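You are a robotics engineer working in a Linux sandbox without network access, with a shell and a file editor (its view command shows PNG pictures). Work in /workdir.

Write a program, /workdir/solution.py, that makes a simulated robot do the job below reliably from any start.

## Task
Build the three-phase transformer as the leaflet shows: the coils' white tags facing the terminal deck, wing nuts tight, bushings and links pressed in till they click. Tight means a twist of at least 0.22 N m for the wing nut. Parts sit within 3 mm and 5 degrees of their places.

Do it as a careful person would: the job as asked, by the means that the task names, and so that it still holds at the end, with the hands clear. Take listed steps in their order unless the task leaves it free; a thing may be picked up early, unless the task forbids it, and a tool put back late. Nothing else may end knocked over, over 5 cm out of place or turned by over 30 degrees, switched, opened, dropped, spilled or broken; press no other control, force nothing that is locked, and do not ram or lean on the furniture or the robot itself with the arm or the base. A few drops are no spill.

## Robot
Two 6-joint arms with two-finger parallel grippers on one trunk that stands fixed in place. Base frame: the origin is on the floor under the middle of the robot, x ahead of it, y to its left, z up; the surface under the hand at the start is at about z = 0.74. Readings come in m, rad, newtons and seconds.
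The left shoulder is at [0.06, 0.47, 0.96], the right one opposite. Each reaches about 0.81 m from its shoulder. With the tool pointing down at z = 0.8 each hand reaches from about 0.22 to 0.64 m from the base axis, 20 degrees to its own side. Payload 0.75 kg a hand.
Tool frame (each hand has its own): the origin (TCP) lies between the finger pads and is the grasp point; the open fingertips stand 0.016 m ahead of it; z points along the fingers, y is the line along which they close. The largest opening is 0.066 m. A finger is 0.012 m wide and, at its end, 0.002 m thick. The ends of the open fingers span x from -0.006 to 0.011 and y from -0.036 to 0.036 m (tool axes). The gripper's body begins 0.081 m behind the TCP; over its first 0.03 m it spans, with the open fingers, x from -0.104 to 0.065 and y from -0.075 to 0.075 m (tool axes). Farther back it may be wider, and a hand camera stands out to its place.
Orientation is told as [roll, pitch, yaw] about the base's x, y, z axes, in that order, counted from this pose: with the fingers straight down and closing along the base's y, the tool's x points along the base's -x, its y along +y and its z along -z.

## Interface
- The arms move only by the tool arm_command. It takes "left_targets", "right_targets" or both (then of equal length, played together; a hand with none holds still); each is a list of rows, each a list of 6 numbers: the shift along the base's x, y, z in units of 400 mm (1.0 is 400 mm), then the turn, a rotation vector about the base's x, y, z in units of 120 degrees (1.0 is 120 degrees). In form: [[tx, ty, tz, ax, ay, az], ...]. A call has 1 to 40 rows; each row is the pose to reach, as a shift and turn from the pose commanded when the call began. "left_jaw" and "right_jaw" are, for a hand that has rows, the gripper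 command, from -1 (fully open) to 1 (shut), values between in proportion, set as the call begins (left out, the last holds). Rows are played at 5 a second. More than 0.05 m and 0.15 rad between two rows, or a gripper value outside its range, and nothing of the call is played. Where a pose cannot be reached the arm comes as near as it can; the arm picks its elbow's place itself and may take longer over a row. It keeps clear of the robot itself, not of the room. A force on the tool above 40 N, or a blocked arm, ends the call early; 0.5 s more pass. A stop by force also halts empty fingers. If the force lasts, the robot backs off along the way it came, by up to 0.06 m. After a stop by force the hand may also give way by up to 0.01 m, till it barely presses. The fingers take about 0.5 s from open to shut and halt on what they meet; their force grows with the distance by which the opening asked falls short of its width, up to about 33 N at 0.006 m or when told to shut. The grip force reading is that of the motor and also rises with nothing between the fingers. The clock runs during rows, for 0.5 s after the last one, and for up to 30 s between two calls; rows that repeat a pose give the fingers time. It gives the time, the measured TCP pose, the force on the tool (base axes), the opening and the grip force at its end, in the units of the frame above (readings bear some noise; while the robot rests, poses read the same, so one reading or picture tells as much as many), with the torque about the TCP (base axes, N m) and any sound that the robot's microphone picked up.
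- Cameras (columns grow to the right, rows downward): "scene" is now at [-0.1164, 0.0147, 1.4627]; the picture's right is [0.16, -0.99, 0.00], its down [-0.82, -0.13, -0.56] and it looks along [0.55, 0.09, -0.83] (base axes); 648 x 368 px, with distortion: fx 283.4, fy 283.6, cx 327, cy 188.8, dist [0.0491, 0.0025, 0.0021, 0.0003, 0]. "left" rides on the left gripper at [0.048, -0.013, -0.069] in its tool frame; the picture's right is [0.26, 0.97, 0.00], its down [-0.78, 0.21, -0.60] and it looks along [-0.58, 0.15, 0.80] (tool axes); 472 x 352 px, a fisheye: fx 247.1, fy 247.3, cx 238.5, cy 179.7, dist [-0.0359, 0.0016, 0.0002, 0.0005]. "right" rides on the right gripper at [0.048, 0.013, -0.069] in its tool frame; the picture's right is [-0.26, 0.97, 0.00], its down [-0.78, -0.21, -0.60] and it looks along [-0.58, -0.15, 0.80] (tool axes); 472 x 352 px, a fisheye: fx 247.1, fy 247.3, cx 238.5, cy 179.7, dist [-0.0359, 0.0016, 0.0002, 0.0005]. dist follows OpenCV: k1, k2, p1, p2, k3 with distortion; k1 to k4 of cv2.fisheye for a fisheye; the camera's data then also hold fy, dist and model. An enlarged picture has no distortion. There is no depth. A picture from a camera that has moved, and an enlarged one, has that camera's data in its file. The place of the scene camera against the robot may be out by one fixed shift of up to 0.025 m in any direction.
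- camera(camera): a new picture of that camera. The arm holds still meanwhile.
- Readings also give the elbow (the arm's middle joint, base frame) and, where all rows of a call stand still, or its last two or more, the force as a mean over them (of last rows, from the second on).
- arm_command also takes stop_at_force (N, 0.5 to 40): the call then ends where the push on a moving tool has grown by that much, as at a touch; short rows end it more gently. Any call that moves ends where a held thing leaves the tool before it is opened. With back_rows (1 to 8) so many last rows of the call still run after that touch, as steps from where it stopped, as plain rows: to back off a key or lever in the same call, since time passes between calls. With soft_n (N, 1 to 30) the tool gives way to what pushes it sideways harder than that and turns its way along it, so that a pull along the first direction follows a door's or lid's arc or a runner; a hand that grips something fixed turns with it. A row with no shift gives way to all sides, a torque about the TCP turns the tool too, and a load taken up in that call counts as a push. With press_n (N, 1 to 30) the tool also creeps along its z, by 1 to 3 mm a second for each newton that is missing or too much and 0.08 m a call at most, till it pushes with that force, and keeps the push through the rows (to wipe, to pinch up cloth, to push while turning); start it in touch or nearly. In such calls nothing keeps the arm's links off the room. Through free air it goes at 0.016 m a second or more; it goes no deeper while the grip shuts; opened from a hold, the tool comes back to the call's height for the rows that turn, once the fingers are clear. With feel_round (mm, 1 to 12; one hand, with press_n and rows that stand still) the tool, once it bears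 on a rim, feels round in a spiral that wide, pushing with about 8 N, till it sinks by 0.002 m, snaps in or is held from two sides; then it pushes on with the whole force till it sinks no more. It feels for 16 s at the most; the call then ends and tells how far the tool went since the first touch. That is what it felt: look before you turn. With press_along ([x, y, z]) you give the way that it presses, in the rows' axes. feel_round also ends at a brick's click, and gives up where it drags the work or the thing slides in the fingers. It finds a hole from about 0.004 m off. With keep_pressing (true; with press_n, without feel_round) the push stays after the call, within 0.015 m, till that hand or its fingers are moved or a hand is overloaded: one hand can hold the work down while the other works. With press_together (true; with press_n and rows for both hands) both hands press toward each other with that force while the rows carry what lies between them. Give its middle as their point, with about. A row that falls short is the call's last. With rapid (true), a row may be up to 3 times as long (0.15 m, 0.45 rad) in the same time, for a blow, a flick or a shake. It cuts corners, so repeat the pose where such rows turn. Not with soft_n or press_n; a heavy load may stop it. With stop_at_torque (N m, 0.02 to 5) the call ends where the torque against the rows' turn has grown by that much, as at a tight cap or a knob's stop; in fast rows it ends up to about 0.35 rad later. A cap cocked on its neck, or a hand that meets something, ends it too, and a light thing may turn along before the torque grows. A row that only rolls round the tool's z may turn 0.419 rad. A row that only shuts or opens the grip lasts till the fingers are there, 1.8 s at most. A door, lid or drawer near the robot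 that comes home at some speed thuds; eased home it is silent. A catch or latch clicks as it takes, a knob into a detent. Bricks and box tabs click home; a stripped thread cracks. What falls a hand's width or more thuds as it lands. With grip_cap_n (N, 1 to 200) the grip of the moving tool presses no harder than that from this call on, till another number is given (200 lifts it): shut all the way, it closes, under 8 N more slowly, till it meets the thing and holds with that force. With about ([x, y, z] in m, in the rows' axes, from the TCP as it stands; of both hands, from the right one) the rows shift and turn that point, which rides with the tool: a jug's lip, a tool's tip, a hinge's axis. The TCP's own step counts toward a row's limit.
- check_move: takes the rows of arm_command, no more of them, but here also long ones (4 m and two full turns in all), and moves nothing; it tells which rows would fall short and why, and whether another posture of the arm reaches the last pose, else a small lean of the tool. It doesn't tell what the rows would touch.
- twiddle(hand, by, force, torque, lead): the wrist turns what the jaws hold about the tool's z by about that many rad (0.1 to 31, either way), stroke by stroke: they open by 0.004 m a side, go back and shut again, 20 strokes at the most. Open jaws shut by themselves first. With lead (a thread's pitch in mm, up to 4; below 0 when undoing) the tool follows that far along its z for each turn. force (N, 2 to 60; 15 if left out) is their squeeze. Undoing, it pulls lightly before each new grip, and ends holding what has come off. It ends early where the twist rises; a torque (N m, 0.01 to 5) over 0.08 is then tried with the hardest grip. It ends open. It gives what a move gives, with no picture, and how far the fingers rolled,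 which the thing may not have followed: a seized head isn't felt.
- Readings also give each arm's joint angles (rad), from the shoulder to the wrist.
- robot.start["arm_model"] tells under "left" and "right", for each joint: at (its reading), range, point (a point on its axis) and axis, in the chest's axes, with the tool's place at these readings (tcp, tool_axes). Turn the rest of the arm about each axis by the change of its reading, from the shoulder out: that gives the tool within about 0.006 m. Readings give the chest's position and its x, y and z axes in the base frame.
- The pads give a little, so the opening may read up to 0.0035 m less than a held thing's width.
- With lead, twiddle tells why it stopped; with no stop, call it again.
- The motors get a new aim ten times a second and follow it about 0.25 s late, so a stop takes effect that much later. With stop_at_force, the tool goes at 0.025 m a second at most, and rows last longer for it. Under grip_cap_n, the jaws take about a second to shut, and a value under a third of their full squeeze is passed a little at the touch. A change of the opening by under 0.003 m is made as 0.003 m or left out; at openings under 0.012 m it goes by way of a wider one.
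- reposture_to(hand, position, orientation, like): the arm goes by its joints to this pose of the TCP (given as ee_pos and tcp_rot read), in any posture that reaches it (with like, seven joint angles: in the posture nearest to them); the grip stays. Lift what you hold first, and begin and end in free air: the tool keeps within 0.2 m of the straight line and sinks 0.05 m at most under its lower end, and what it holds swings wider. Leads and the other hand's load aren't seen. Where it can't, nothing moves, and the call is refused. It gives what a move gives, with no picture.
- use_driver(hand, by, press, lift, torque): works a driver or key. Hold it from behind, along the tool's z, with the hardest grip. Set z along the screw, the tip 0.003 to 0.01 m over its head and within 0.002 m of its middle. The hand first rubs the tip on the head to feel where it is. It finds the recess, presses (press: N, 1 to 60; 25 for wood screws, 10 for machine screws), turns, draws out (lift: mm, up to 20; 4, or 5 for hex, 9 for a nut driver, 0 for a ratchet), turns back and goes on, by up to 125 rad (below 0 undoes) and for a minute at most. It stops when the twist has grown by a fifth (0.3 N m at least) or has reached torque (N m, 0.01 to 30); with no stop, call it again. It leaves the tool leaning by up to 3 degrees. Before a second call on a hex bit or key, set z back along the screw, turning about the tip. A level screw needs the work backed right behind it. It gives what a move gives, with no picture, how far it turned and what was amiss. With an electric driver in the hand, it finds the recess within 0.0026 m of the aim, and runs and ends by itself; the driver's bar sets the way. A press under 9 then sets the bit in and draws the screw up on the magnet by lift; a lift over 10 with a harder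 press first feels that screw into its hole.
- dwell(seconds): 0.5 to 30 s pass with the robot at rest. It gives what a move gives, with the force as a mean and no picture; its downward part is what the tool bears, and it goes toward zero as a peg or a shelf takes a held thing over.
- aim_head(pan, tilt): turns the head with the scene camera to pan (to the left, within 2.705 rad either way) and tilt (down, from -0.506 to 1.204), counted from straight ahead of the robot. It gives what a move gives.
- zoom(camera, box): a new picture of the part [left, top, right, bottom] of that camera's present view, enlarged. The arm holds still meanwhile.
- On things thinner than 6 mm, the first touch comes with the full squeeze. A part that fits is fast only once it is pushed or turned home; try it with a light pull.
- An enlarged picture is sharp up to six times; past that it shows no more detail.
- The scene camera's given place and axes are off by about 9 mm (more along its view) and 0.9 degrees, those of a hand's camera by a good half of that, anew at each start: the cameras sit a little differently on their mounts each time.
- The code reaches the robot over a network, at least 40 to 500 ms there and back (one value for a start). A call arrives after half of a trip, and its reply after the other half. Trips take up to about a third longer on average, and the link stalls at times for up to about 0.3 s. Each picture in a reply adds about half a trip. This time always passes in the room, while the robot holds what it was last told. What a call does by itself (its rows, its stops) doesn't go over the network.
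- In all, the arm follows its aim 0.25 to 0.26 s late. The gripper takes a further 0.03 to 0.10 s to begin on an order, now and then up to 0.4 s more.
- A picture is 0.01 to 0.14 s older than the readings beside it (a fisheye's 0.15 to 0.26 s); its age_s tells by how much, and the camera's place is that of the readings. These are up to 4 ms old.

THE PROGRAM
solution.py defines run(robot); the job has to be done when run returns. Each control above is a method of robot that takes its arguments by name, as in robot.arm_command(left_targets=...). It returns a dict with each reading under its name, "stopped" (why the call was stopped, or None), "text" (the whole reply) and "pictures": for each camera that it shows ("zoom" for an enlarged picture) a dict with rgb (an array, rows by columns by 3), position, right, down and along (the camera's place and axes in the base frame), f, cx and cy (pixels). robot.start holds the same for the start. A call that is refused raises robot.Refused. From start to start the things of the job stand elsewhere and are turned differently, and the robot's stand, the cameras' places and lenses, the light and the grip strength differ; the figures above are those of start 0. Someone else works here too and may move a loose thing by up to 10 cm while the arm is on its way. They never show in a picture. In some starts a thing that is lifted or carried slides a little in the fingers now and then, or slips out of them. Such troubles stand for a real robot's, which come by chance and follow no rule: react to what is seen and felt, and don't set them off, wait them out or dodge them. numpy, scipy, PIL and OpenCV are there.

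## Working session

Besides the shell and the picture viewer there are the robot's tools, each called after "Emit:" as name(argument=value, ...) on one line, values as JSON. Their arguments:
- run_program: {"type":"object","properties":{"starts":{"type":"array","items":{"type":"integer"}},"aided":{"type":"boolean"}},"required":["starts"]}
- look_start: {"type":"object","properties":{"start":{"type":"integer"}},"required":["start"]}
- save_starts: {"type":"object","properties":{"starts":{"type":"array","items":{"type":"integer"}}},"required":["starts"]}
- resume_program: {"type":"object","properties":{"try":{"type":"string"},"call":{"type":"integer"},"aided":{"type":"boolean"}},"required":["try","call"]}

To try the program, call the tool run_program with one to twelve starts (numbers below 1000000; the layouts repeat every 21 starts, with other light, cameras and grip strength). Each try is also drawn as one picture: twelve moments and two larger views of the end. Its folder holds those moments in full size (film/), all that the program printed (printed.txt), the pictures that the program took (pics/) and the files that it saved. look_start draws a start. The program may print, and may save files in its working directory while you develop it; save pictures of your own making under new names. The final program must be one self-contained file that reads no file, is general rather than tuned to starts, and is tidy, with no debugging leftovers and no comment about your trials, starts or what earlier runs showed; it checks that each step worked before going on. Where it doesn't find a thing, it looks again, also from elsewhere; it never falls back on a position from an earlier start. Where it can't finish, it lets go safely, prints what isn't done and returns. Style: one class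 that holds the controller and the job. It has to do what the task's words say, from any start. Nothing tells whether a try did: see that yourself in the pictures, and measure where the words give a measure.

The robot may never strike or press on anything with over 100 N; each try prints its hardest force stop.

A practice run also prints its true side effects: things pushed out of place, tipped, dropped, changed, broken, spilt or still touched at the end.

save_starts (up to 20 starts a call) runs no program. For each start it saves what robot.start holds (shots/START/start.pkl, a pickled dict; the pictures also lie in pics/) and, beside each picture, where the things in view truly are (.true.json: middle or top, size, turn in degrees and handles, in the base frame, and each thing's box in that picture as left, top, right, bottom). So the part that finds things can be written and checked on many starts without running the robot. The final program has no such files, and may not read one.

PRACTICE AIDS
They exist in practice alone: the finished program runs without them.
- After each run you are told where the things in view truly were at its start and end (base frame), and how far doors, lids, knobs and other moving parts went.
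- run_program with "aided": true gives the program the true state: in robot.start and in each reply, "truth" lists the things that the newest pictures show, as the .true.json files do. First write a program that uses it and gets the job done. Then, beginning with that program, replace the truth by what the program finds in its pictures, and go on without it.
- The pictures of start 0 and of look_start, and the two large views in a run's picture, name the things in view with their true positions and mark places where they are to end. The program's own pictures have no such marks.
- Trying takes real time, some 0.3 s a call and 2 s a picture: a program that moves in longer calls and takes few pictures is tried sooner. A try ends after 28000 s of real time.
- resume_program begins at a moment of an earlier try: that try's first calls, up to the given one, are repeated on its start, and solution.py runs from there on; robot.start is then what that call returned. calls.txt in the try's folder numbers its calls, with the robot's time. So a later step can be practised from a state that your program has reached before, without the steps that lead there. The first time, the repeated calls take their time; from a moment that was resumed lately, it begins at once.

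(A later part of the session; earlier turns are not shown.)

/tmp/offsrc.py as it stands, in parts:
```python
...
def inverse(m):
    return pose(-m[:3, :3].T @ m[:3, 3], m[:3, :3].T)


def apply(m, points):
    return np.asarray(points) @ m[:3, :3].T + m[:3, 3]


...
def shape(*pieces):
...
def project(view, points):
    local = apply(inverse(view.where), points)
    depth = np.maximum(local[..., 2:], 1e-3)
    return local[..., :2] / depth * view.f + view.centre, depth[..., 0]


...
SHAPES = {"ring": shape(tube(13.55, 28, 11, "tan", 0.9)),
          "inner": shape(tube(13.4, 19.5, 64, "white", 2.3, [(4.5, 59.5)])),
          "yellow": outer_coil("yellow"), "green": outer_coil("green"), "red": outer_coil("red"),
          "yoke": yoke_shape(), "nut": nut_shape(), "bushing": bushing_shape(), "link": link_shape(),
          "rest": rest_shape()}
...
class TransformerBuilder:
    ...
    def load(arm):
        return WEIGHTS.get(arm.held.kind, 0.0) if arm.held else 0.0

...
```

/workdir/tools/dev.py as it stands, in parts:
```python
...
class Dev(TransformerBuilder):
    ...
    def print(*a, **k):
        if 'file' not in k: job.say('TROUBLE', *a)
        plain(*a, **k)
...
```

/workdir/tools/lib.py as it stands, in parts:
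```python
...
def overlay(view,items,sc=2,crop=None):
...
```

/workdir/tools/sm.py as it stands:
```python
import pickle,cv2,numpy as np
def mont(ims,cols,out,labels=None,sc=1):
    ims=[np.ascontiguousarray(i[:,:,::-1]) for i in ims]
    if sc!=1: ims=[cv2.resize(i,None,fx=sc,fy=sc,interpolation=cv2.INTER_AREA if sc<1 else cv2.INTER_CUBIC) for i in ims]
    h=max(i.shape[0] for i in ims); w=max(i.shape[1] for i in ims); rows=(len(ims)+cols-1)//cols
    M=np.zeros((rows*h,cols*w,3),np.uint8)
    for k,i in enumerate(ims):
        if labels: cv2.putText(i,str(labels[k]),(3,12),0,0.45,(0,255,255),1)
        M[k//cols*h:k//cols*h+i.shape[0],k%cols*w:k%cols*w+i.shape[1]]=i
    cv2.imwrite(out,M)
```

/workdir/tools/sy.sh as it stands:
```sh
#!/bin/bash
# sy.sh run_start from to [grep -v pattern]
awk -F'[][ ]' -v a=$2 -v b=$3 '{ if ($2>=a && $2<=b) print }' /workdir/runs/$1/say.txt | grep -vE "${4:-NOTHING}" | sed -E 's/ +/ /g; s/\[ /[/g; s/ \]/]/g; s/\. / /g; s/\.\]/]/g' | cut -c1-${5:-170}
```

Emit:
run_program(starts=[32,35,36,39,40,42])

```text
start 32: the program ran to its end; ended at 2227 s after 1022 calls; force stops 1, the hardest at 42 N; side effects: none; picture: runs/036_start32/film.png
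truly, at the start (base frame, m): end ring middle [0.54, 0.207, 0.745], turned -93.0 degrees; inner coil middle [0.351, 0.1, 0.772], turned 173.0 degrees; yellow outer coil middle [0.632, 0.21, 0.768], turned -176.0 degrees; end ring middle [0.701, 0.351, 0.745], turned -131.0 degrees; inner coil middle [0.341, -0.014, 0.772], turned -80.0 degrees; green outer coil middle [0.588, 0.409, 0.768], turned 89.0 degrees; end ring middle [0.273, 0.185, 0.745], turned -171.0 degrees; inner coil middle [0.418, 0.49, 0.772], turned 98.0 degrees; red outer coil middle [0.465, 0.336, 0.768], turned -51.0 degrees; top yoke middle [0.314, -0.293, 0.75], turned -97.0 degrees; plug-in bushing middle [0.55, -0.239, 0.753], turned 126.0 degrees; plug-in bushing middle [0.48, -0.177, 0.753], turned 80.0 degrees; plug-in bushing middle [0.491, -0.436, 0.753], turned 176.0 degrees; wing nut middle [0.621, 0.037, 0.748], turned 56.0 degrees; star link middle [0.419, 0.049, 0.747], turned 114.0 degrees; wing nut middle [0.389, -0.262, 0.748], turned -93.0 degrees
truly, at the end (base frame, m): end ring middle [0.571, -0.048, 0.779], turned 147.0 degrees; inner coil middle [0.57, 0.088, 0.817], turned 38.0 degrees; yellow outer coil middle [0.57, 0.087, 0.813], turned -91.0 degrees; end ring middle [0.57, 0.088, 0.779], turned 124.0 degrees; inner coil middle [0.571, -0.048, 0.817], turned 147.0 degrees; green outer coil middle [0.57, 0.02, 0.813], turned -90.0 degrees; end ring middle [0.569, 0.02, 0.779], turned -8.0 degrees; inner coil middle [0.57, 0.02, 0.817], turned -114.0 degrees; red outer coil middle [0.572, -0.049, 0.813], turned -90.0 degrees; top yoke middle [0.57, 0.02, 0.862], turned 90.0 degrees; plug-in bushing middle [0.506, 0.088, 0.789], turned -166.0 degrees; plug-in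 bushing middle [0.506, -0.048, 0.789], turned 166.0 degrees; plug-in bushing middle [0.506, 0.02, 0.789], turned 145.0 degrees; wing nut middle [0.62, 0.064, 0.748], turned 123.0 degrees; star link middle [0.472, -0.014, 0.78], turned 90.0 degrees; wing nut middle [0.57, 0.088, 0.884], turned 115.0 degrees
nut: the part is not where it was thought to be
nut: no part is within reach
nut: no part is within reach
nut: no part is within reach
nut: no part is within reach
Not done: nut

start 35: the program ran to its end; ended at 2239 s after 1187 calls; force stops 0; side effects: none; picture: runs/036_start35/film.png
truly, at the start (base frame, m): end ring middle [0.355, 0.118, 0.745], turned 44.0 degrees; inner coil middle [0.481, 0.104, 0.772], turned -75.0 degrees; yellow outer coil middle [0.496, 0.27, 0.768], turned 132.0 degrees; end ring middle [0.359, -0.001, 0.745], turned 115.0 degrees; inner coil middle [0.515, 0.173, 0.772], turned -104.0 degrees; green outer coil middle [0.747, 0.281, 0.768], turned -125.0 degrees; end ring middle [0.296, 0.262, 0.745], turned 11.0 degrees; inner coil middle [0.626, 0.183, 0.772], turned -166.0 degrees; red outer coil middle [0.635, -0.067, 0.768], turned -149.0 degrees; top yoke middle [0.6, -0.393, 0.75], turned 20.0 degrees; plug-in bushing middle [0.365, -0.446, 0.753], turned 37.0 degrees; plug-in bushing middle [0.637, -0.178, 0.753], turned -67.0 degrees; plug-in bushing middle [0.604, -0.306, 0.753], turned 114.0 degrees; wing nut middle [0.377, -0.108, 0.748], turned -4.0 degrees; star link middle [0.379, -0.229, 0.747], turned 9.0 degrees; wing nut middle [0.366, -0.286, 0.748], turned -147.0 degrees
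truly, at the end (base frame, m): end ring middle [0.57, -0.08, 0.779], turned 15.0 degrees; inner coil middle [0.57, -0.148, 0.817], turned 118.0 degrees; yellow outer coil middle [0.569, -0.012, 0.813], turned -90.0 degrees; end ring middle [0.57, -0.012, 0.779], turned 25.0 degrees; inner coil middle [0.571, -0.08, 0.817], turned 101.0 degrees; green outer coil middle [0.57, -0.08, 0.813], turned -90.0 degrees; end ring middle [0.57, -0.148, 0.779], turned 27.0 degrees; inner coil middle [0.57, -0.011, 0.817], turned 165.0 degrees; red outer coil middle [0.569, -0.147, 0.813], turned -91.0 degrees; top yoke middle [0.57, -0.08, 0.862], turned 90.0 degrees; plug-in bushing middle [0.506, -0.148, 0.789], turned -145.0 degrees; plug-in bushing middle [0.506, -0.08, 0.789], turned 117.0 degrees; plug-in bushing middle [0.506, -0.012, 0.789], turned 165.0 degrees; wing nut middle [0.57, -0.148, 0.884], turned 85.0 degrees; star link middle [0.472, -0.046, 0.78], turned 91.0 degrees; wing nut middle [0.57, -0.012, 0.884], turned 110.0 degrees
inner: the part slipped out of the fingers
inner: the grip is not sound
The transformer is built.

start 36: the program ran to its end; ended at 3668 s after 1838 calls; force stops 3, the hardest at 49 N; side effects: none; picture: runs/036_start36/film.png
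truly, at the start (base frame, m): end ring middle [0.395, -0.02, 0.745], turned -108.0 degrees; inner coil middle [0.541, 0.203, 0.772], turned 144.0 degrees; yellow outer coil middle [0.693, 0.208, 0.768], turned -28.0 degrees; end ring middle [0.457, 0.373, 0.745], turned -20.0 degrees; inner coil middle [0.279, 0.205, 0.772], turned -151.0 degrees; green outer coil middle [0.302, 0.059, 0.768], turned -133.0 degrees; end ring middle [0.699, 0.351, 0.745], turned 162.0 degrees; inner coil middle [0.646, 0.025, 0.772], turned 60.0 degrees; red outer coil middle [0.6, 0.121, 0.768], turned -111.0 degrees; top yoke middle [0.645, -0.425, 0.75], turned -81.0 degrees; plug-in bushing middle [0.415, -0.265, 0.753], turned -165.0 degrees; plug-in bushing middle [0.558, -0.462, 0.753], turned -178.0 degrees; plug-in bushing middle [0.331, -0.161, 0.753], turned 103.0 degrees; wing nut middle [0.648, -0.116, 0.748], turned 113.0 degrees; star link middle [0.394, -0.124, 0.747], turned 123.0 degrees; wing nut middle [0.572, -0.264, 0.748], turned -64.0 degrees
truly, at the end (base frame, m): end ring middle [0.57, -0.08, 0.779], turned -140.0 degrees; inner coil middle [0.57, -0.08, 0.817], turned -36.0 degrees; yellow outer coil middle [0.57, -0.01, 0.813], turned -88.0 degrees; end ring middle [0.57, -0.011, 0.779], turned 161.0 degrees; inner coil middle [0.57, -0.011, 0.817], turned 11.0 degrees; green outer coil middle [0.57, -0.079, 0.813], turned -93.0 degrees; end ring middle [0.569, -0.148, 0.779], turned -16.0 degrees; inner coil middle [0.57, -0.147, 0.817], turned 26.0 degrees; red outer coil middle [0.57, -0.147, 0.813], turned -90.0 degrees; top yoke middle [0.57, -0.08, 0.862], turned -90.0 degrees; plug-in bushing middle [0.506, -0.08, 0.789], turned 151.0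 degrees; plug-in bushing middle [0.506, -0.148, 0.789], turned -129.0 degrees; plug-in bushing middle [0.506, -0.012, 0.789], turned 131.0 degrees; wing nut middle [0.57, -0.148, 0.884], turned 62.0 degrees; star link middle [0.472, -0.046, 0.78], turned 89.0 degrees; wing nut middle [0.57, -0.012, 0.884], turned 104.0 degrees
inner: the part slipped out of the fingers
nut: the grip is not sound
nut: the grip is not sound
nut: the grip is not sound
bushing: the part does not sit right in the fingers
bushing: the part does not sit right
link: the part does not go in
The transformer is built.

start 39: the program ran to its end; ended at 2295 s after 1368 calls; force stops 0; side effects: none; picture: runs/036_start39/film.png
truly, at the start (base frame, m): end ring middle [0.39, 0.021, 0.745], turned 91.0 degrees; inner coil middle [0.467, 0.403, 0.772], turned 60.0 degrees; yellow outer coil middle [0.586, 0.195, 0.768], turned 115.0 degrees; end ring middle [0.3, 0.276, 0.745], turned -79.0 degrees; inner coil middle [0.695, 0.272, 0.772], turned 71.0 degrees; green outer coil middle [0.778, 0.357, 0.768], turned 44.0 degrees; end ring middle [0.553, 0.389, 0.745], turned -66.0 degrees; inner coil middle [0.368, 0.13, 0.772], turned 121.0 degrees; red outer coil middle [0.641, -0.02, 0.768], turned 88.0 degrees; top yoke middle [0.532, -0.325, 0.75], turned 92.0 degrees; plug-in bushing middle [0.6, -0.322, 0.753], turned 69.0 degrees; plug-in bushing middle [0.368, -0.089, 0.753], turned -4.0 degrees; plug-in bushing middle [0.587, -0.469, 0.753], turned -11.0 degrees; wing nut middle [0.295, -0.211, 0.748], turned 98.0 degrees; star link middle [0.426, -0.24, 0.747], turned -47.0 degrees; wing nut middle [0.666, -0.381, 0.748], turned 3.0 degrees
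truly, at the end (base frame, m): end ring middle [0.57, -0.081, 0.779], turned 75.0 degrees; inner coil middle [0.57, -0.013, 0.817], turned -125.0 degrees; yellow outer coil middle [0.569, -0.013, 0.813], turned -90.0 degrees; end ring middle [0.569, -0.149, 0.779], turned -109.0 degrees; inner coil middle [0.569, -0.149, 0.817], turned -32.0 degrees; green outer coil middle [0.57, -0.082, 0.813], turned -89.0 degrees; end ring middle [0.57, -0.012, 0.779], turned 144.0 degrees; inner coil middle [0.57, -0.081, 0.817], turned 32.0 degrees; red outer coil middle [0.569, -0.149, 0.813], turned -89.0 degrees; top yoke middle [0.57, -0.081, 0.862], turned 90.0 degrees; plug-in bushing middle [0.506, -0.148, 0.789], turned 180.0 degrees; plug-in bushing middle [0.506, -0.012, 0.789], turned 164.0 degrees; plug-in bushing middle [0.506, -0.08, 0.789], turned 177.0 degrees; wing nut middle [0.57, -0.012, 0.884], turned 101.0 degrees; star link middle [0.472, -0.114, 0.78], turned 91.0 degrees; wing nut middle [0.57, -0.148, 0.884], turned 123.0 degrees
ring: the part is not where it was thought to be
ring: the part is not where it was thought to be
yellow: the part slipped out of the fingers
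yellow: the part slipped out of the fingers
nut: the part slipped out of the fingers
nut: the part is not where it was thought to be
nut: the part is not where it was thought to be
The transformer is built.

start 40: the program ran to its end; ended at 2610 s after 1313 calls; force stops 2, the hardest at 50 N; side effects: none; picture: runs/036_start40/film.png
truly, at the start (base frame, m): end ring middle [0.517, 0.188, 0.745], turned 161.0 degrees; inner coil middle [0.642, 0.024, 0.772], turned 161.0 degrees; yellow outer coil middle [0.588, 0.433, 0.768], turned -39.0 degrees; end ring middle [0.357, 0.453, 0.745], turned 38.0 degrees; inner coil middle [0.421, 0.008, 0.772], turned -33.0 degrees; green outer coil middle [0.644, 0.301, 0.768], turned -102.0 degrees; end ring middle [0.348, 0.143, 0.745], turned -41.0 degrees; inner coil middle [0.49, 0.289, 0.772], turned 110.0 degrees; red outer coil middle [0.623, 0.144, 0.768], turned -88.0 degrees; top yoke middle [0.754, -0.327, 0.75], turned 164.0 degrees; plug-in bushing middle [0.366, -0.084, 0.753], turned 163.0 degrees; plug-in bushing middle [0.32, -0.182, 0.753], turned -116.0 degrees; plug-in bushing middle [0.412, -0.503, 0.753], turned -178.0 degrees; wing nut middle [0.557, -0.258, 0.748], turned -19.0 degrees; star link middle [0.639, -0.324, 0.747], turned 88.0 degrees; wing nut middle [0.586, -0.193, 0.748], turned 104.0 degrees
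truly, at the end (base frame, m): end ring middle [0.571, 0.037, 0.779], turned 145.0 degrees; inner coil middle [0.632, 0.012, 0.759], turned 16.0 degrees; yellow outer coil middle [0.57, 0.038, 0.813], turned -89.0 degrees; end ring middle [0.57, -0.098, 0.779], turned 36.0 degrees; inner coil middle [0.57, -0.031, 0.817], turned -124.0 degrees; green outer coil middle [0.571, -0.031, 0.813], turned -89.0 degrees; end ring middle [0.57, -0.03, 0.779], turned -78.0 degrees; inner coil middle [0.57, 0.038, 0.817], turned 3.0 degrees; red outer coil middle [0.568, -0.099, 0.813], turned -90.0 degrees; top yoke middle [0.57, -0.03, 0.862], turned -90.0 degrees; plug-in bushing middle [0.506, -0.098, 0.789], turned 167.0 degrees; plug-in bushing middle [0.506, 0.038, 0.789], turned -179.0 degrees; plug-in bushing middle [0.506, -0.03, 0.789], turned 165.0 degrees; wing nut middle [0.57, 0.038, 0.884], turned 82.0 degrees; star link middle [0.472, 0.004, 0.78], turned 91.0 degrees; star link middle [0.472, -0.064, 0.78], turned 91.0 degrees
inner: no way to the free place
inner: the grip is not sound
inner: the grip is not sound
inner: no part is within reach
inner: no part is within reach
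inner: no part is within reach
inner: no part is within reach
nut: the nut is not on its stud
nut: the part slipped out of the fingers
nut: the part slipped out of the fingers
nut: the nut is not on its stud
nut: the part slipped out of the fingers
nut: the part is not where it was thought to be
nut: no part is within reach
nut: the part is not where it was thought to be
Not done: inner, nut, nut

start 42: the program ran to its end; ended at 2598 s after 1347 calls; force stops 0; side effects: none; picture: runs/036_start42/film.png
truly, at the start (base frame, m): end ring middle [0.421, 0.236, 0.745], turned 22.0 degrees; inner coil middle [0.503, 0.188, 0.772], turned 63.0 degrees; yellow outer coil middle [0.601, 0.123, 0.768], turned -165.0 degrees; end ring middle [0.351, 0.111, 0.745], turned 70.0 degrees; inner coil middle [0.625, 0.268, 0.772], turned 170.0 degrees; green outer coil middle [0.544, 0.402, 0.768], turned -27.0 degrees; end ring middle [0.505, 0.278, 0.745], turned -84.0 degrees; inner coil middle [0.452, 0.415, 0.772], turned -179.0 degrees; red outer coil middle [0.641, -0.012, 0.768], turned 44.0 degrees; top yoke middle [0.526, -0.48, 0.75], turned 83.0 degrees; plug-in bushing middle [0.629, -0.204, 0.753], turned -85.0 degrees; plug-in bushing middle [0.537, -0.317, 0.753], turned 82.0 degrees; plug-in bushing middle [0.37, -0.125, 0.753], turned 18.0 degrees; wing nut middle [0.623, -0.274, 0.748], turned -82.0 degrees; star link middle [0.598, -0.411, 0.747], turned -17.0 degrees; wing nut middle [0.362, -0.442, 0.748], turned -126.0 degrees
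truly, at the end (base frame, m): end ring middle [0.571, -0.012, 0.779], turned 69.0 degrees; inner coil middle [0.57, -0.08, 0.817], turned -106.0 degrees; yellow outer coil middle [0.57, -0.013, 0.813], turned -92.0 degrees; end ring middle [0.57, -0.081, 0.779], turned -20.0 degrees; inner coil middle [0.57, -0.149, 0.817], turned 142.0 degrees; green outer coil middle [0.571, -0.08, 0.813], turned -90.0 degrees; end ring middle [0.57, -0.148, 0.779], turned -159.0 degrees; inner coil middle [0.57, -0.013, 0.817], turned -11.0 degrees; red outer coil middle [0.571, -0.15, 0.813], turned -90.0 degrees; top yoke middle [0.57, -0.081, 0.862], turned 90.0 degrees; plug-in bushing middle [0.506, -0.012, 0.789], turned 169.0 degrees; plug-in bushing middle [0.506, -0.148, 0.789], turned 131.0 degrees; plug-in bushing middle [0.506, -0.08, 0.789], turned 118.0 degrees; wing nut middle [0.57, -0.012, 0.884], turned 105.0 degrees; star link middle [0.472, -0.046, 0.78], turned 91.0 degrees; wing nut middle [0.57, -0.148, 0.884], turned -178.0 degrees
red: the part slipped out of the fingers
The transformer is built.
```

```bash
cd /workdir; grep -n "MOVE\|RAKE\|TROUBLE\|SURVEY\|SEARCH\|robot:" runs/036_start32/say.txt | cut -c1-170 | head -24; echo; grep -n "MOVE\|RAKE\|TROUBLE\|SURVEY\|SEARCH\|robot:" runs/036_start40/say.txt | cut -c1-170 | head -30
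```

```text
1:[58 v25 129s] SURVEY missing []
2:[58 v25 129s] MOVE nut left slide rake 4.4 [623.  45. 748.] h-50t38F [ 14. 125.  -0.] w24
3:[58 v25 129s] MOVE bushing right relay 25.1 [ 495. -428.  753.] h-3t6 h-131t16 [287. -97. 753.] w26 a0 M7.6/12.2
16:[75 v30 201s] MOVE bushing left relay 8.8 [ 301. -119.  753.] h-61t25 h-119t29 [300. 547. 753.] w26 a0 M10.3/12.2
37:[105 v40 266s]   RAKE nut 4.6 [620.  47. 748.] h-58t40F h-110t47F [ 15. 119.  -0.]
59:[133 v51 318s]   RAKE nut 4.4 [620.  70. 748.] h-47t32F h-120t30F [15. 95. -0.]
80:[160 v62 373s]   RAKE nut 4.9 [622.  73. 748.] h-43t34F h-123t21F [13. 89. -0.]
96:[174 v67 418s]   RAKE nut 4.8 [620.  74. 748.] h-55t36F h-118t38F [14. 89. -0.]
110:[185 v70 458s]   RAKE nut 5.1 [619.  74. 748.] h-53t35F h-117t37F [15. 89. -0.]
128:[201 v75 501s]   RAKE nut 5.4 [620.  74. 748.] h-44t35F h-117t25F [14. 89. -0.]
134:[208 v78 526s]    robot: arm_command ['stopped in row 3 (left hand): the force on the tool passed its limit at 42 N (the readings are from after the stop); the comman
150:[224 v84 561s] MOVE ring left seat d15 L0 3.6 [273. 190. 746.] h-165t55 h0t55 [571.  28. 789.] w56 a0 M7.7/12.2
168:[248 v90 625s] MOVE ring left seat d0 L0 2.6 [701. 360. 746.] h30t35 h-75t35 [571.  96. 774.] w56 a0 M10.5/12.2
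185:[269 v97 670s] MOVE ring left relay 5.1 [541. 215. 746.] h-29t15 h-75t15 [ 300. -100.  740.] w56 a0 M9.1/12.2
198:[285 v102 703s] MOVE ring right seat d0 L0 2.6 [ 301. -101.  746.] h150t45 h75t45 [572. -40. 774.] w56 a0 M8.4/12.2
218:[311 v109 761s] MOVE inner left seat d0 L0 2.7 [417. 498. 772.] h-165t45F h-15t45F [571.  28. 785.] w39 a0 M9.1/12.2
236:[335 v115 814s] MOVE inner left seat d0 L0 2.5 [353. 106. 772.] h90t35 h-45t35 [571.  96. 785.] w39 a0 M10.5/12.2
254:[357 v122 862s] MOVE inner right seat d0 L0 2.7 [344.  -9. 772.] h150t45F h15t45F [572. -40. 785.] w39 a0 M11.0/12.2
273:[382 v129 919s] MOVE green left seat d0 L0 4.1 [589. 418. 768.] h105t35F h-75t35F [571.  28. 785.] w58 a0 M11.6/12.2
303:[417 v138 985s] MOVE yellow left seat d30 L0 5.2 [634. 219. 768.] h-69t55F h15t55F [571.  96. 815.] w58 a0 M11.5/12.2
322:[441 v145 1043s] MOVE red left relay 5.4 [465. 343. 768.] h-141t15 h-90t15 [320. -19. 740.] w58 a0 M9.0/12.2
335:[457 v150 1075s] MOVE red right seat d0 L0 2.9 [321. -21. 768.] h150t45F h60t45F [572. -40. 785.] w58 a0 M10.9/12.2
370:[497 v162 1146s] MOVE yoke right relay 7.7 [ 318. -287.  751.] h-97t25F h90t25F [300.   0. 740.] w24 a0 M8.6/12.2
383:[515 v169 1186s] MOVE yoke left seat d0 L0 4.4 [300.   0. 751.] h-89t55 h-90t55 [571.  28. 852.] w24 a0 M11.1/12.2

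1:[59 v25 118s] SURVEY missing []
2:[59 v25 118s] MOVE red left slide hook 1.4 [633. 139. 768.] h-30t30 [-75. 130.   0.] w8
16:[90 v28 192s] TROUBLE look round red
17:[91 v29 192s] MOVE inner left slide hook 6.9 [649.  19. 772.] h-50t45 [ 0. 70.  0.] w32
29:[113 v32 251s] TROUBLE look round inner
30:[114 v33 251s] MOVE red left rough 0.5 [593. 216. 769.] h-11t16F h4t16F [343.   4. 769.] w56 a0 M11.3/12.2
43:[130 v38 305s] MOVE ring left rough 0.3 [524. 184. 746.] h-56t24 h94t24 [380. 280. 740.] w54 a0 M8.9/12.2
56:[146 v43 362s] MOVE inner left rough 4.1 [647.  53. 760.] h-57t42 h-57t42 [ 403. -212.  760.] w38 a0 M12.5/12.2
65:[155 v46 407s] TROUBLE inner: no way to the free place
68:[155 v46 407s] TROUBLE lower
72:[168 v54 430s] SURVEY missing []
73:[168 v54 430s] MOVE inner left rough 4.4 [659.  46. 760.] h-55t61 h65t61 [586. 259. 760.] w27 a-12 M12.3/12.2
79:[175 v56 474s] TROUBLE inner: the grip is not sound
81:[186 v64 485s] SURVEY missing []
82:[186 v64 485s] MOVE inner left rough 4.6 [629.  37. 760.] h-61t62 h-91t62 [525. 472. 759.] w27 a0 M12.1/12.2
89:[194 v66 531s] TROUBLE inner: the grip is not sound
91:[205 v74 541s] SURVEY missing []
92:[205 v74 541s] MOVE ring right seat d30 L0 5.6 [354. 140. 746.] h45t35F h-1t35F [574. -35. 804.] w56 a0 M10.7/12.2
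110:[229 v80 618s] MOVE ring left seat d0 L0 2.6 [378. 280. 746.] h90t45 h-76t45 [575.  33. 774.] w56 a0 M8.0/12.2
129:[252 v87 663s] MOVE ring left relay 5.2 [366. 449. 746.] h-180t5F h135t5F [380. 160. 740.] w56 a0 M5.8/12.2
142:[268 v92 685s] MOVE ring right seat d0 L0 2.7 [381. 159. 746.] h45t45 h89t45 [ 573. -103.  774.] w56 a0 M10.9/12.2
175:[307 v101 754s] MOVE inner right seat d0 L0 2.8 [428.   5. 772.] h105t45F h14t45F [574. -35. 785.] w39 a0 M10.9/12.2
193:[331 v107 806s] MOVE inner left seat d0 L0 2.8 [500. 286. 772.] h90t45F h-16t45F [575.  33. 785.] w39 a0 M10.4/12.2
214:[356 v114 851s] TROUBLE inner: no part is within reach
215:[364 v122 851s] SURVEY missing []
216:[364 v122 851s] TROUBLE inner: no part is within reach
217:[372 v130 851s] SURVEY missing []
218:[372 v130 851s] TROUBLE inner: no part is within reach
219:[380 v138 851s] SURVEY missing []
220:[380 v138 851s] TROUBLE inner: no part is within reach
```

```bash
cd /workdir && sed -n 37,80p runs/036_start32/say.txt | cut -c1-150; cat tools/vw.py tools/ov.py tools/sq.sh | head -60
```

```text
[105 v40 266s]   RAKE nut 4.6 [620.  47. 748.] h-58t40F h-110t47F [ 15. 119.  -0.]
[106 v40 282s]        rake [55. 15. 41.] err [ 1.4  2.  -2.5] [ 7. -7.  4.] F [-4.  2. -0.] w 22.9
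[107 v40 284s]        rake [55. 15. 20.] err [ 1.1  2.3 -0.7] [-0.  3. -0.] F [-1.  2.  2.] w 22.9
[108 v41 284s]    part nut 0.69/13 [ 0.4 -0.2 -0.1] [-0.   0.  -4.1]
[109 v41 286s]        rake [55. 14. 20.] err [ 2.1  3.1 -0.6] [ 8. -5. -8.] F [-2.  5.  2.] w 22.9
[109 v41 286s]      glide True err [ 2.1  2.7 -0.3] [ 8. -5. -8.] F [-2.  5.  2.] w 22.9
[110 v41 287s]        rake [55. 14. 20.] err [ 3.   3.3 -0.3] [-1. -1.  7.] F [ 4.  0. -5.] w 22.9
[110 v41 287s]      glide True err [ 2.7  3.4 -0.3] [-1. -1.  7.] F [ 4.  0. -5.] w 22.9
[111 v41 288s]        rake [55. 14. 20.] err [3.2 3.5 0.1] [-3. -1. 12.] F [ 8. -3. -5.] w 22.9
[111 v41 288s]      glide True err [ 2.8  3.8 -0. ] [-3. -1. 12.] F [ 8. -3. -5.] w 22.9
[112 v41 290s]        rake [55. 14. 13.] err [3.4 2.2 7.2] [-9. -6.  5.] F [-3.  4.  1.] w 22.9
[113 v41 291s]        rake [55. 14.  6.] err [0.9 0.4 2.4] [-3.  3. 11.] F [-2.  1.  2.] w 22.9
[114 v41 292s]        rake [55. 14.  6.] err [0.4 0.3 2.6] [0. 5. 1.] F [-7.  4.  2.] w 22.9
[115 v41 294s]        rake [58. 32.  6.] err [-1.9 -5.1 -0.4] [  2. -11.  -3.] F [ 7. -4. -3.] w 22.9
[118 v43 296s]        rake [60. 50.  6.] err [-0.1  6.8 -3.2] [ 5. 10.  0.] F [-4.  2.  1.] w 22.9
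[119 v43 298s]        rake [63. 68.  6.] err [-1.5 -3.  -0.1] [ 2. -1. -5.] F [ 8. -4. -3.] w 22.9
[122 v45 301s]        rake [65. 86.  6.] err [2.9 0.1 3.4] [-2. -8. -3.] F [ 8. -3. -2.] w 22.9
[123 v45 302s]        rake [ 67. 104.   6.] err [-1.   1.3 -3.2] [3. 3. 0.] F [ 8. -3. -3.] w 22.9
[126 v47 305s]        rake [ 70. 121.   6.] err [-1.4 -2.1 -1.1] [-5. -0. -5.] F [ 8. -4. -3.] w 22.9
[127 v47 306s]        rake [ 71. 133.   6.] err [-0.3  1.5  0.1] [-2.  1.  3.] F [-7.  4.  0.] w 22.9
[130 v49 310s]        rake [ 71. 133.  41.] err [ 0.9  1.5 -1.2] [6. 4. 4.] F [ 1. -1. -3.] w 22.9
[133 v51 318s]    load True 0.72 4 [-0.  -0.1  0.1] [ 0.2 -0.   0.1]
[133 v51 318s]   RAKE nut 4.4 [620.  70. 748.] h-47t32F h-120t30F [15. 95. -0.]
[134 v51 338s]        rake [55. 43. 41.] err [ 1.7  1.4 -1.8] [-1.  2. -6.] F [ 0. -0.  0.] w 22.9
[135 v51 340s]        rake [55. 43. 20.] err [-2.5 -0.8 -4. ] [ 1. 12. -0.] F [-2.  1.  2.] w 22.9
[136 v52 340s]    part nut 0.84/8 [ 0.3  0.9 -0.1] [11.   3.3 -6.3]
[137 v52 342s]        rake [56. 44. 20.] err [-0.1 -0.6 -3.5] [ 2. -2.  1.] F [ 9. -5. -3.] w 22.9
[139 v54 342s]      glide True err [-0.8 -0.4 -3.6] [ 2. -1.  0.] F [ 9. -5. -3.] w 22.9
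[140 v54 344s]        rake [56. 44. 20.] err [-0.5 -1.6 -0.1] [-3. -2. -2.] F [ 8. -4. -3.] w 22.9
[140 v54 344s]      glide True err [-0.5 -1.5 -0.1] [-3. -2. -2.] F [ 8. -4. -3.] w 22.9
[141 v54 346s]        rake [56. 44. 20.] err [-0.8 -0.9  0.1] [-3. -1.  1.] F [ 9. -5. -3.] w 22.9
[141 v54 346s]      glide True err [-0.8 -0.7  0. ] [-3. -1.  1.] F [ 9. -5. -3.] w 22.9
[142 v54 347s]        rake [56. 44. 13.] err [-2.3 -0.9 -2.1] [-1.  7. -3.] F [-6.  4.  0.] w 22.9
[143 v54 348s]        rake [56. 44.  6.] err [1.4 1.3 0.7] [ 3. -3.  5.] F [-7.  5. -0.] w 22.9
[144 v54 349s]        rake [56. 44.  6.] err [2.3 0.3 0.4] [-7. -5.  3.] F [ 5. -1.  3.] w 22.9
[145 v54 351s]        rake [59. 62.  6.] err [-1.3  1.  -2.7] [ 9.  4. -4.] F [10. -6. -4.] w 22.9
[148 v56 353s]        rake [62. 79.  6.] err [-2.2 -0.1 -0.1] [-1. 10. -3.] F [-8.  3.  0.] w 22.9
[149 v56 355s]        rake [64. 97.  6.] err [-1.4  1.6 -4.7] [6. 9. 6.] F [-3.  2. -1.] w 22.9
[152 v58 358s]        rake [ 67. 115.   6.] err [ 2.5 -1.7  1.2] [ -5. -10.   2.] F [ 7. -5. -2.] w 22.9
[153 v58 359s]        rake [ 70. 133.   6.] err [-1.6  1.5  2.4] [ 2.  7. -3.] F [-8.  4.  0.] w 22.9
[156 v60 361s]        rake [ 71. 139.   6.] err [-0.8 -0.7 -0.9] [ 3.  1. -1.] F [-8.  5.  0.] w 22.9
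[157 v60 364s]        rake [ 71. 139.  41.] err [ 1.  -1.1 -3.1] [-0.  3. -3.] F [-2.  2.  1.] w 22.9
[160 v62 373s]    load True 0.59 4 [-0.2  0.3 -0.3] [-0.5 -0.8 -0.4]
[160 v62 373s]   RAKE nut 4.9 [622.  73. 748.] h-43t34F h-123t21F [13. 89. -0.]
"""vw.py run first last [cols] [scale] [raw]: montage of logged views with the best fit drawn in"""
from lib import *
V=pickle.load(open(f'../runs/{sys.argv[1]}/views.pkl','rb')); ims=[]; labs=[]
idx=[i for part in sys.argv[2].split(',') for i in (range(int(part.split('-')[0]),int(part.split('-')[-1])+1))]
cols=int(sys.argv[3]) if len(sys.argv)>3 else 4; sc=float(sys.argv[4]) if len(sys.argv)>4 else 0.7
for i in idx:
    if i>=len(V): break
    r=V[i]; rgb=cv2.imdecode(r['rgb'],1); v=SimpleNamespace(rgb=(rgb/255).astype(np.float32),where=r['where'],f=r['f'],centre=r['centre'],size=np.array(rgb.shape[1::-1]),blurred={})
    items=[]; lab=f"{i} {r['camera'][0]}"
    if r['fits'] and len(sys.argv)<=5:
        f=max(r['fits'],key=lambda f:f[2]); oth=[(fingers_shape(round(o/MM)),t,0.001) for o,t in zip(r['openings'],r['tools'])]
        items=[(BASE if f[0]=='base' else SHAPES[f[0]],f[1],oth)]; lab+=f' {f[0]} {f[2]:.2f}'
    im=overlay(v,items,1)
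    if im.shape[1]>472: im=im[:,88:560]
    ims.append(im); labs.append(lab)
mont(ims,cols,'../v/t0.png',labs,sc)
"""ov.py run idx,.. : believed fingers/parts/base drawn into logged views"""
from lib import *
V=pickle.load(open(f'../runs/{sys.argv[1]}/views.pkl','rb')); ims=[]; labs=[]
idx=[i for part in sys.argv[2].split(',') for i in (range(int(part.split('-')[0]),int(part.split('-')[-1])+1))]
cols=int(sys.argv[3]) if len(sys.argv)>3 else 2; sc=float(sys.argv[4]) if len(sys.argv)>4 else 1
for i in idx:
    r=V[i]; rgb=cv2.imdecode(r['rgb'],1); v=SimpleNamespace(rgb=(rgb/255).astype(np.float32),where=r['where'],f=r['f'],centre=r['centre'],size=np.array(rgb.shape[1::-1]),blurred={})
    items=[(BASE,r['base'])]+[(fingers_shape(round(o/MM)),t) for o,t in zip(r['openings'],r['tools'])]+[(SHAPES[h[0]],t@h[1]) for h,t in zip(r['held'],r['tools']) if h]
    items+=[(SHAPES[p['kind']],p['where']) for p in r['parts']]
    ims.append(overlay(v,items,1)); labs.append(str(i))
mont(ims,cols,'../v/t0.png',labs,sc)
#!/bin/bash
# compact one-paragraph log: sq.sh run from to [grep -v pattern]
/workdir/tools/sy.sh $1 $2 $3 "${4:-NOTHING}" 130 | sed -E 's/^\[([0-9]+) (v[0-9]+) [0-9]+s\] (MOVE|INSPECT|TROUBLE)/\n[\1 \2] \3/; s/^\[[0-9]+ (v[0-9]+) [0-9]+s\] (part|load|seat|nut)/\1 \2/; s/^\[[0-9]+ v[0-9]+ [0-9]+s\] //; s/glide True err/g/; s/robot: arm_command//; s/ w ([0-9.]+)$/ w\1/' | awk '/^\[/{printf "\n"} NF{printf "%s; ", $0}' | fold -w 1200; echo
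```

```bash
cd /workdir/tools && python vw.py 036_start32 39,41-47,50,53-55 4 0.78 raw
```

```text
(no output)
```

View /workdir/v/t0.png

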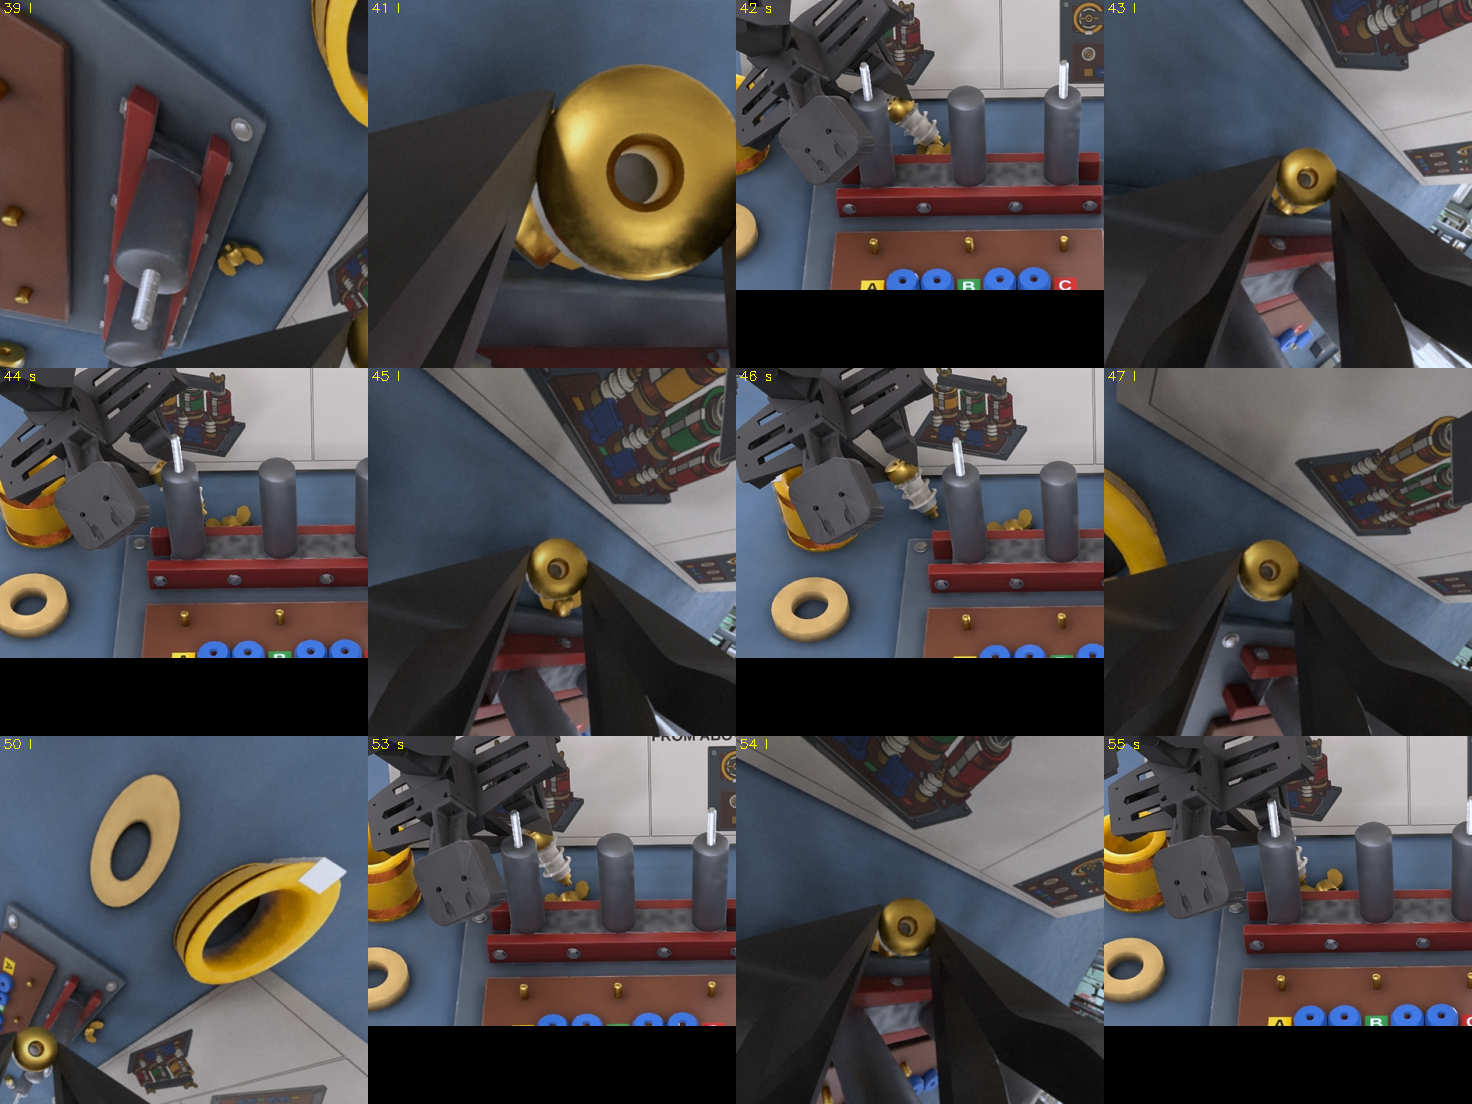

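```bash
cd /workdir/tools && cat > t_.py <<'E'
from lib import *
V=pickle.load(open(f'../runs/036_start32/views.pkl','rb')); ims=[]; labs=[]
for i,h in ((39,.03),(42,.04),(50,.03),(53,.04),(55,.04),(61,.03),(66,.03),(69,.03)):
    r=V[i]; rgb=cv2.imdecode(r['rgb'],1); v=SimpleNamespace(rgb=(rgb/255).astype(np.float32),where=r['where'],f=r['f'],centre=r['centre'],size=np.array(rgb.shape[1::-1]),blurred={})
    nuts=[p for p in V[i+1]['parts'] if p['kind']=='nut' and p['where'][0,3]>0.58]
    c=apply(nuts[0]['where'],SHAPES['nut'].middle); px,d=project(v,c); k=180/(h*v.f/d)
    M=np.array([[k,0,180-k*px[0]],[0,k,180-k*px[1]]]); v2=SimpleNamespace(rgb=cv2.warpAffine(v.rgb,M,(360,360),flags=cv2.INTER_CUBIC),where=v.where,f=v.f*k,centre=v.centre*k+M[:,2],size=np.array([360,360]),blurred={})
    items=[(SHAPES[hh[0]],t@hh[1]) for hh,t in zip(r['held'],r['tools']) if hh]+[(SHAPES['nut'],nuts[0]['where'])]
    ims.append(overlay(v2,items,1)); labs.append(str(i)); w=inverse(r['base'])@nuts[0]['where']; print(i,apply(inverse(r['base']),c)*1000,'axis',w[:3,2],'x',w[:3,0])
mont(ims,4,'../v/t0.png',labs,1)
E
python t_.py
```

```text
39 [49.351 19.314  8.023] axis [ 0.822 -0.569  0.002] x [0.569 0.822 0.   ]
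42 [49.351 19.314  8.023] axis [ 0.822 -0.569  0.002] x [0.569 0.822 0.   ]
50 [49.201 41.939  8.104] axis [0.951 0.308 0.01 ] x [-0.308  0.951 -0.   ]
53 [49.201 41.939  8.104] axis [0.951 0.308 0.01 ] x [-0.308  0.951 -0.   ]
55 [49.201 41.939  8.104] axis [0.951 0.308 0.01 ] x [-0.308  0.951 -0.   ]
61 [51.026 44.824  8.12 ] axis [0.824 0.566 0.012] x [-0.566  0.824 -0.   ]
66 [48.863 46.161  8.034] axis [0.832 0.555 0.003] x [-0.555  0.832  0.   ]
69 [48.246 45.817  8.001] axis [ 0.819  0.573 -0.001] x [-0.573  0.819 -0.   ]
```

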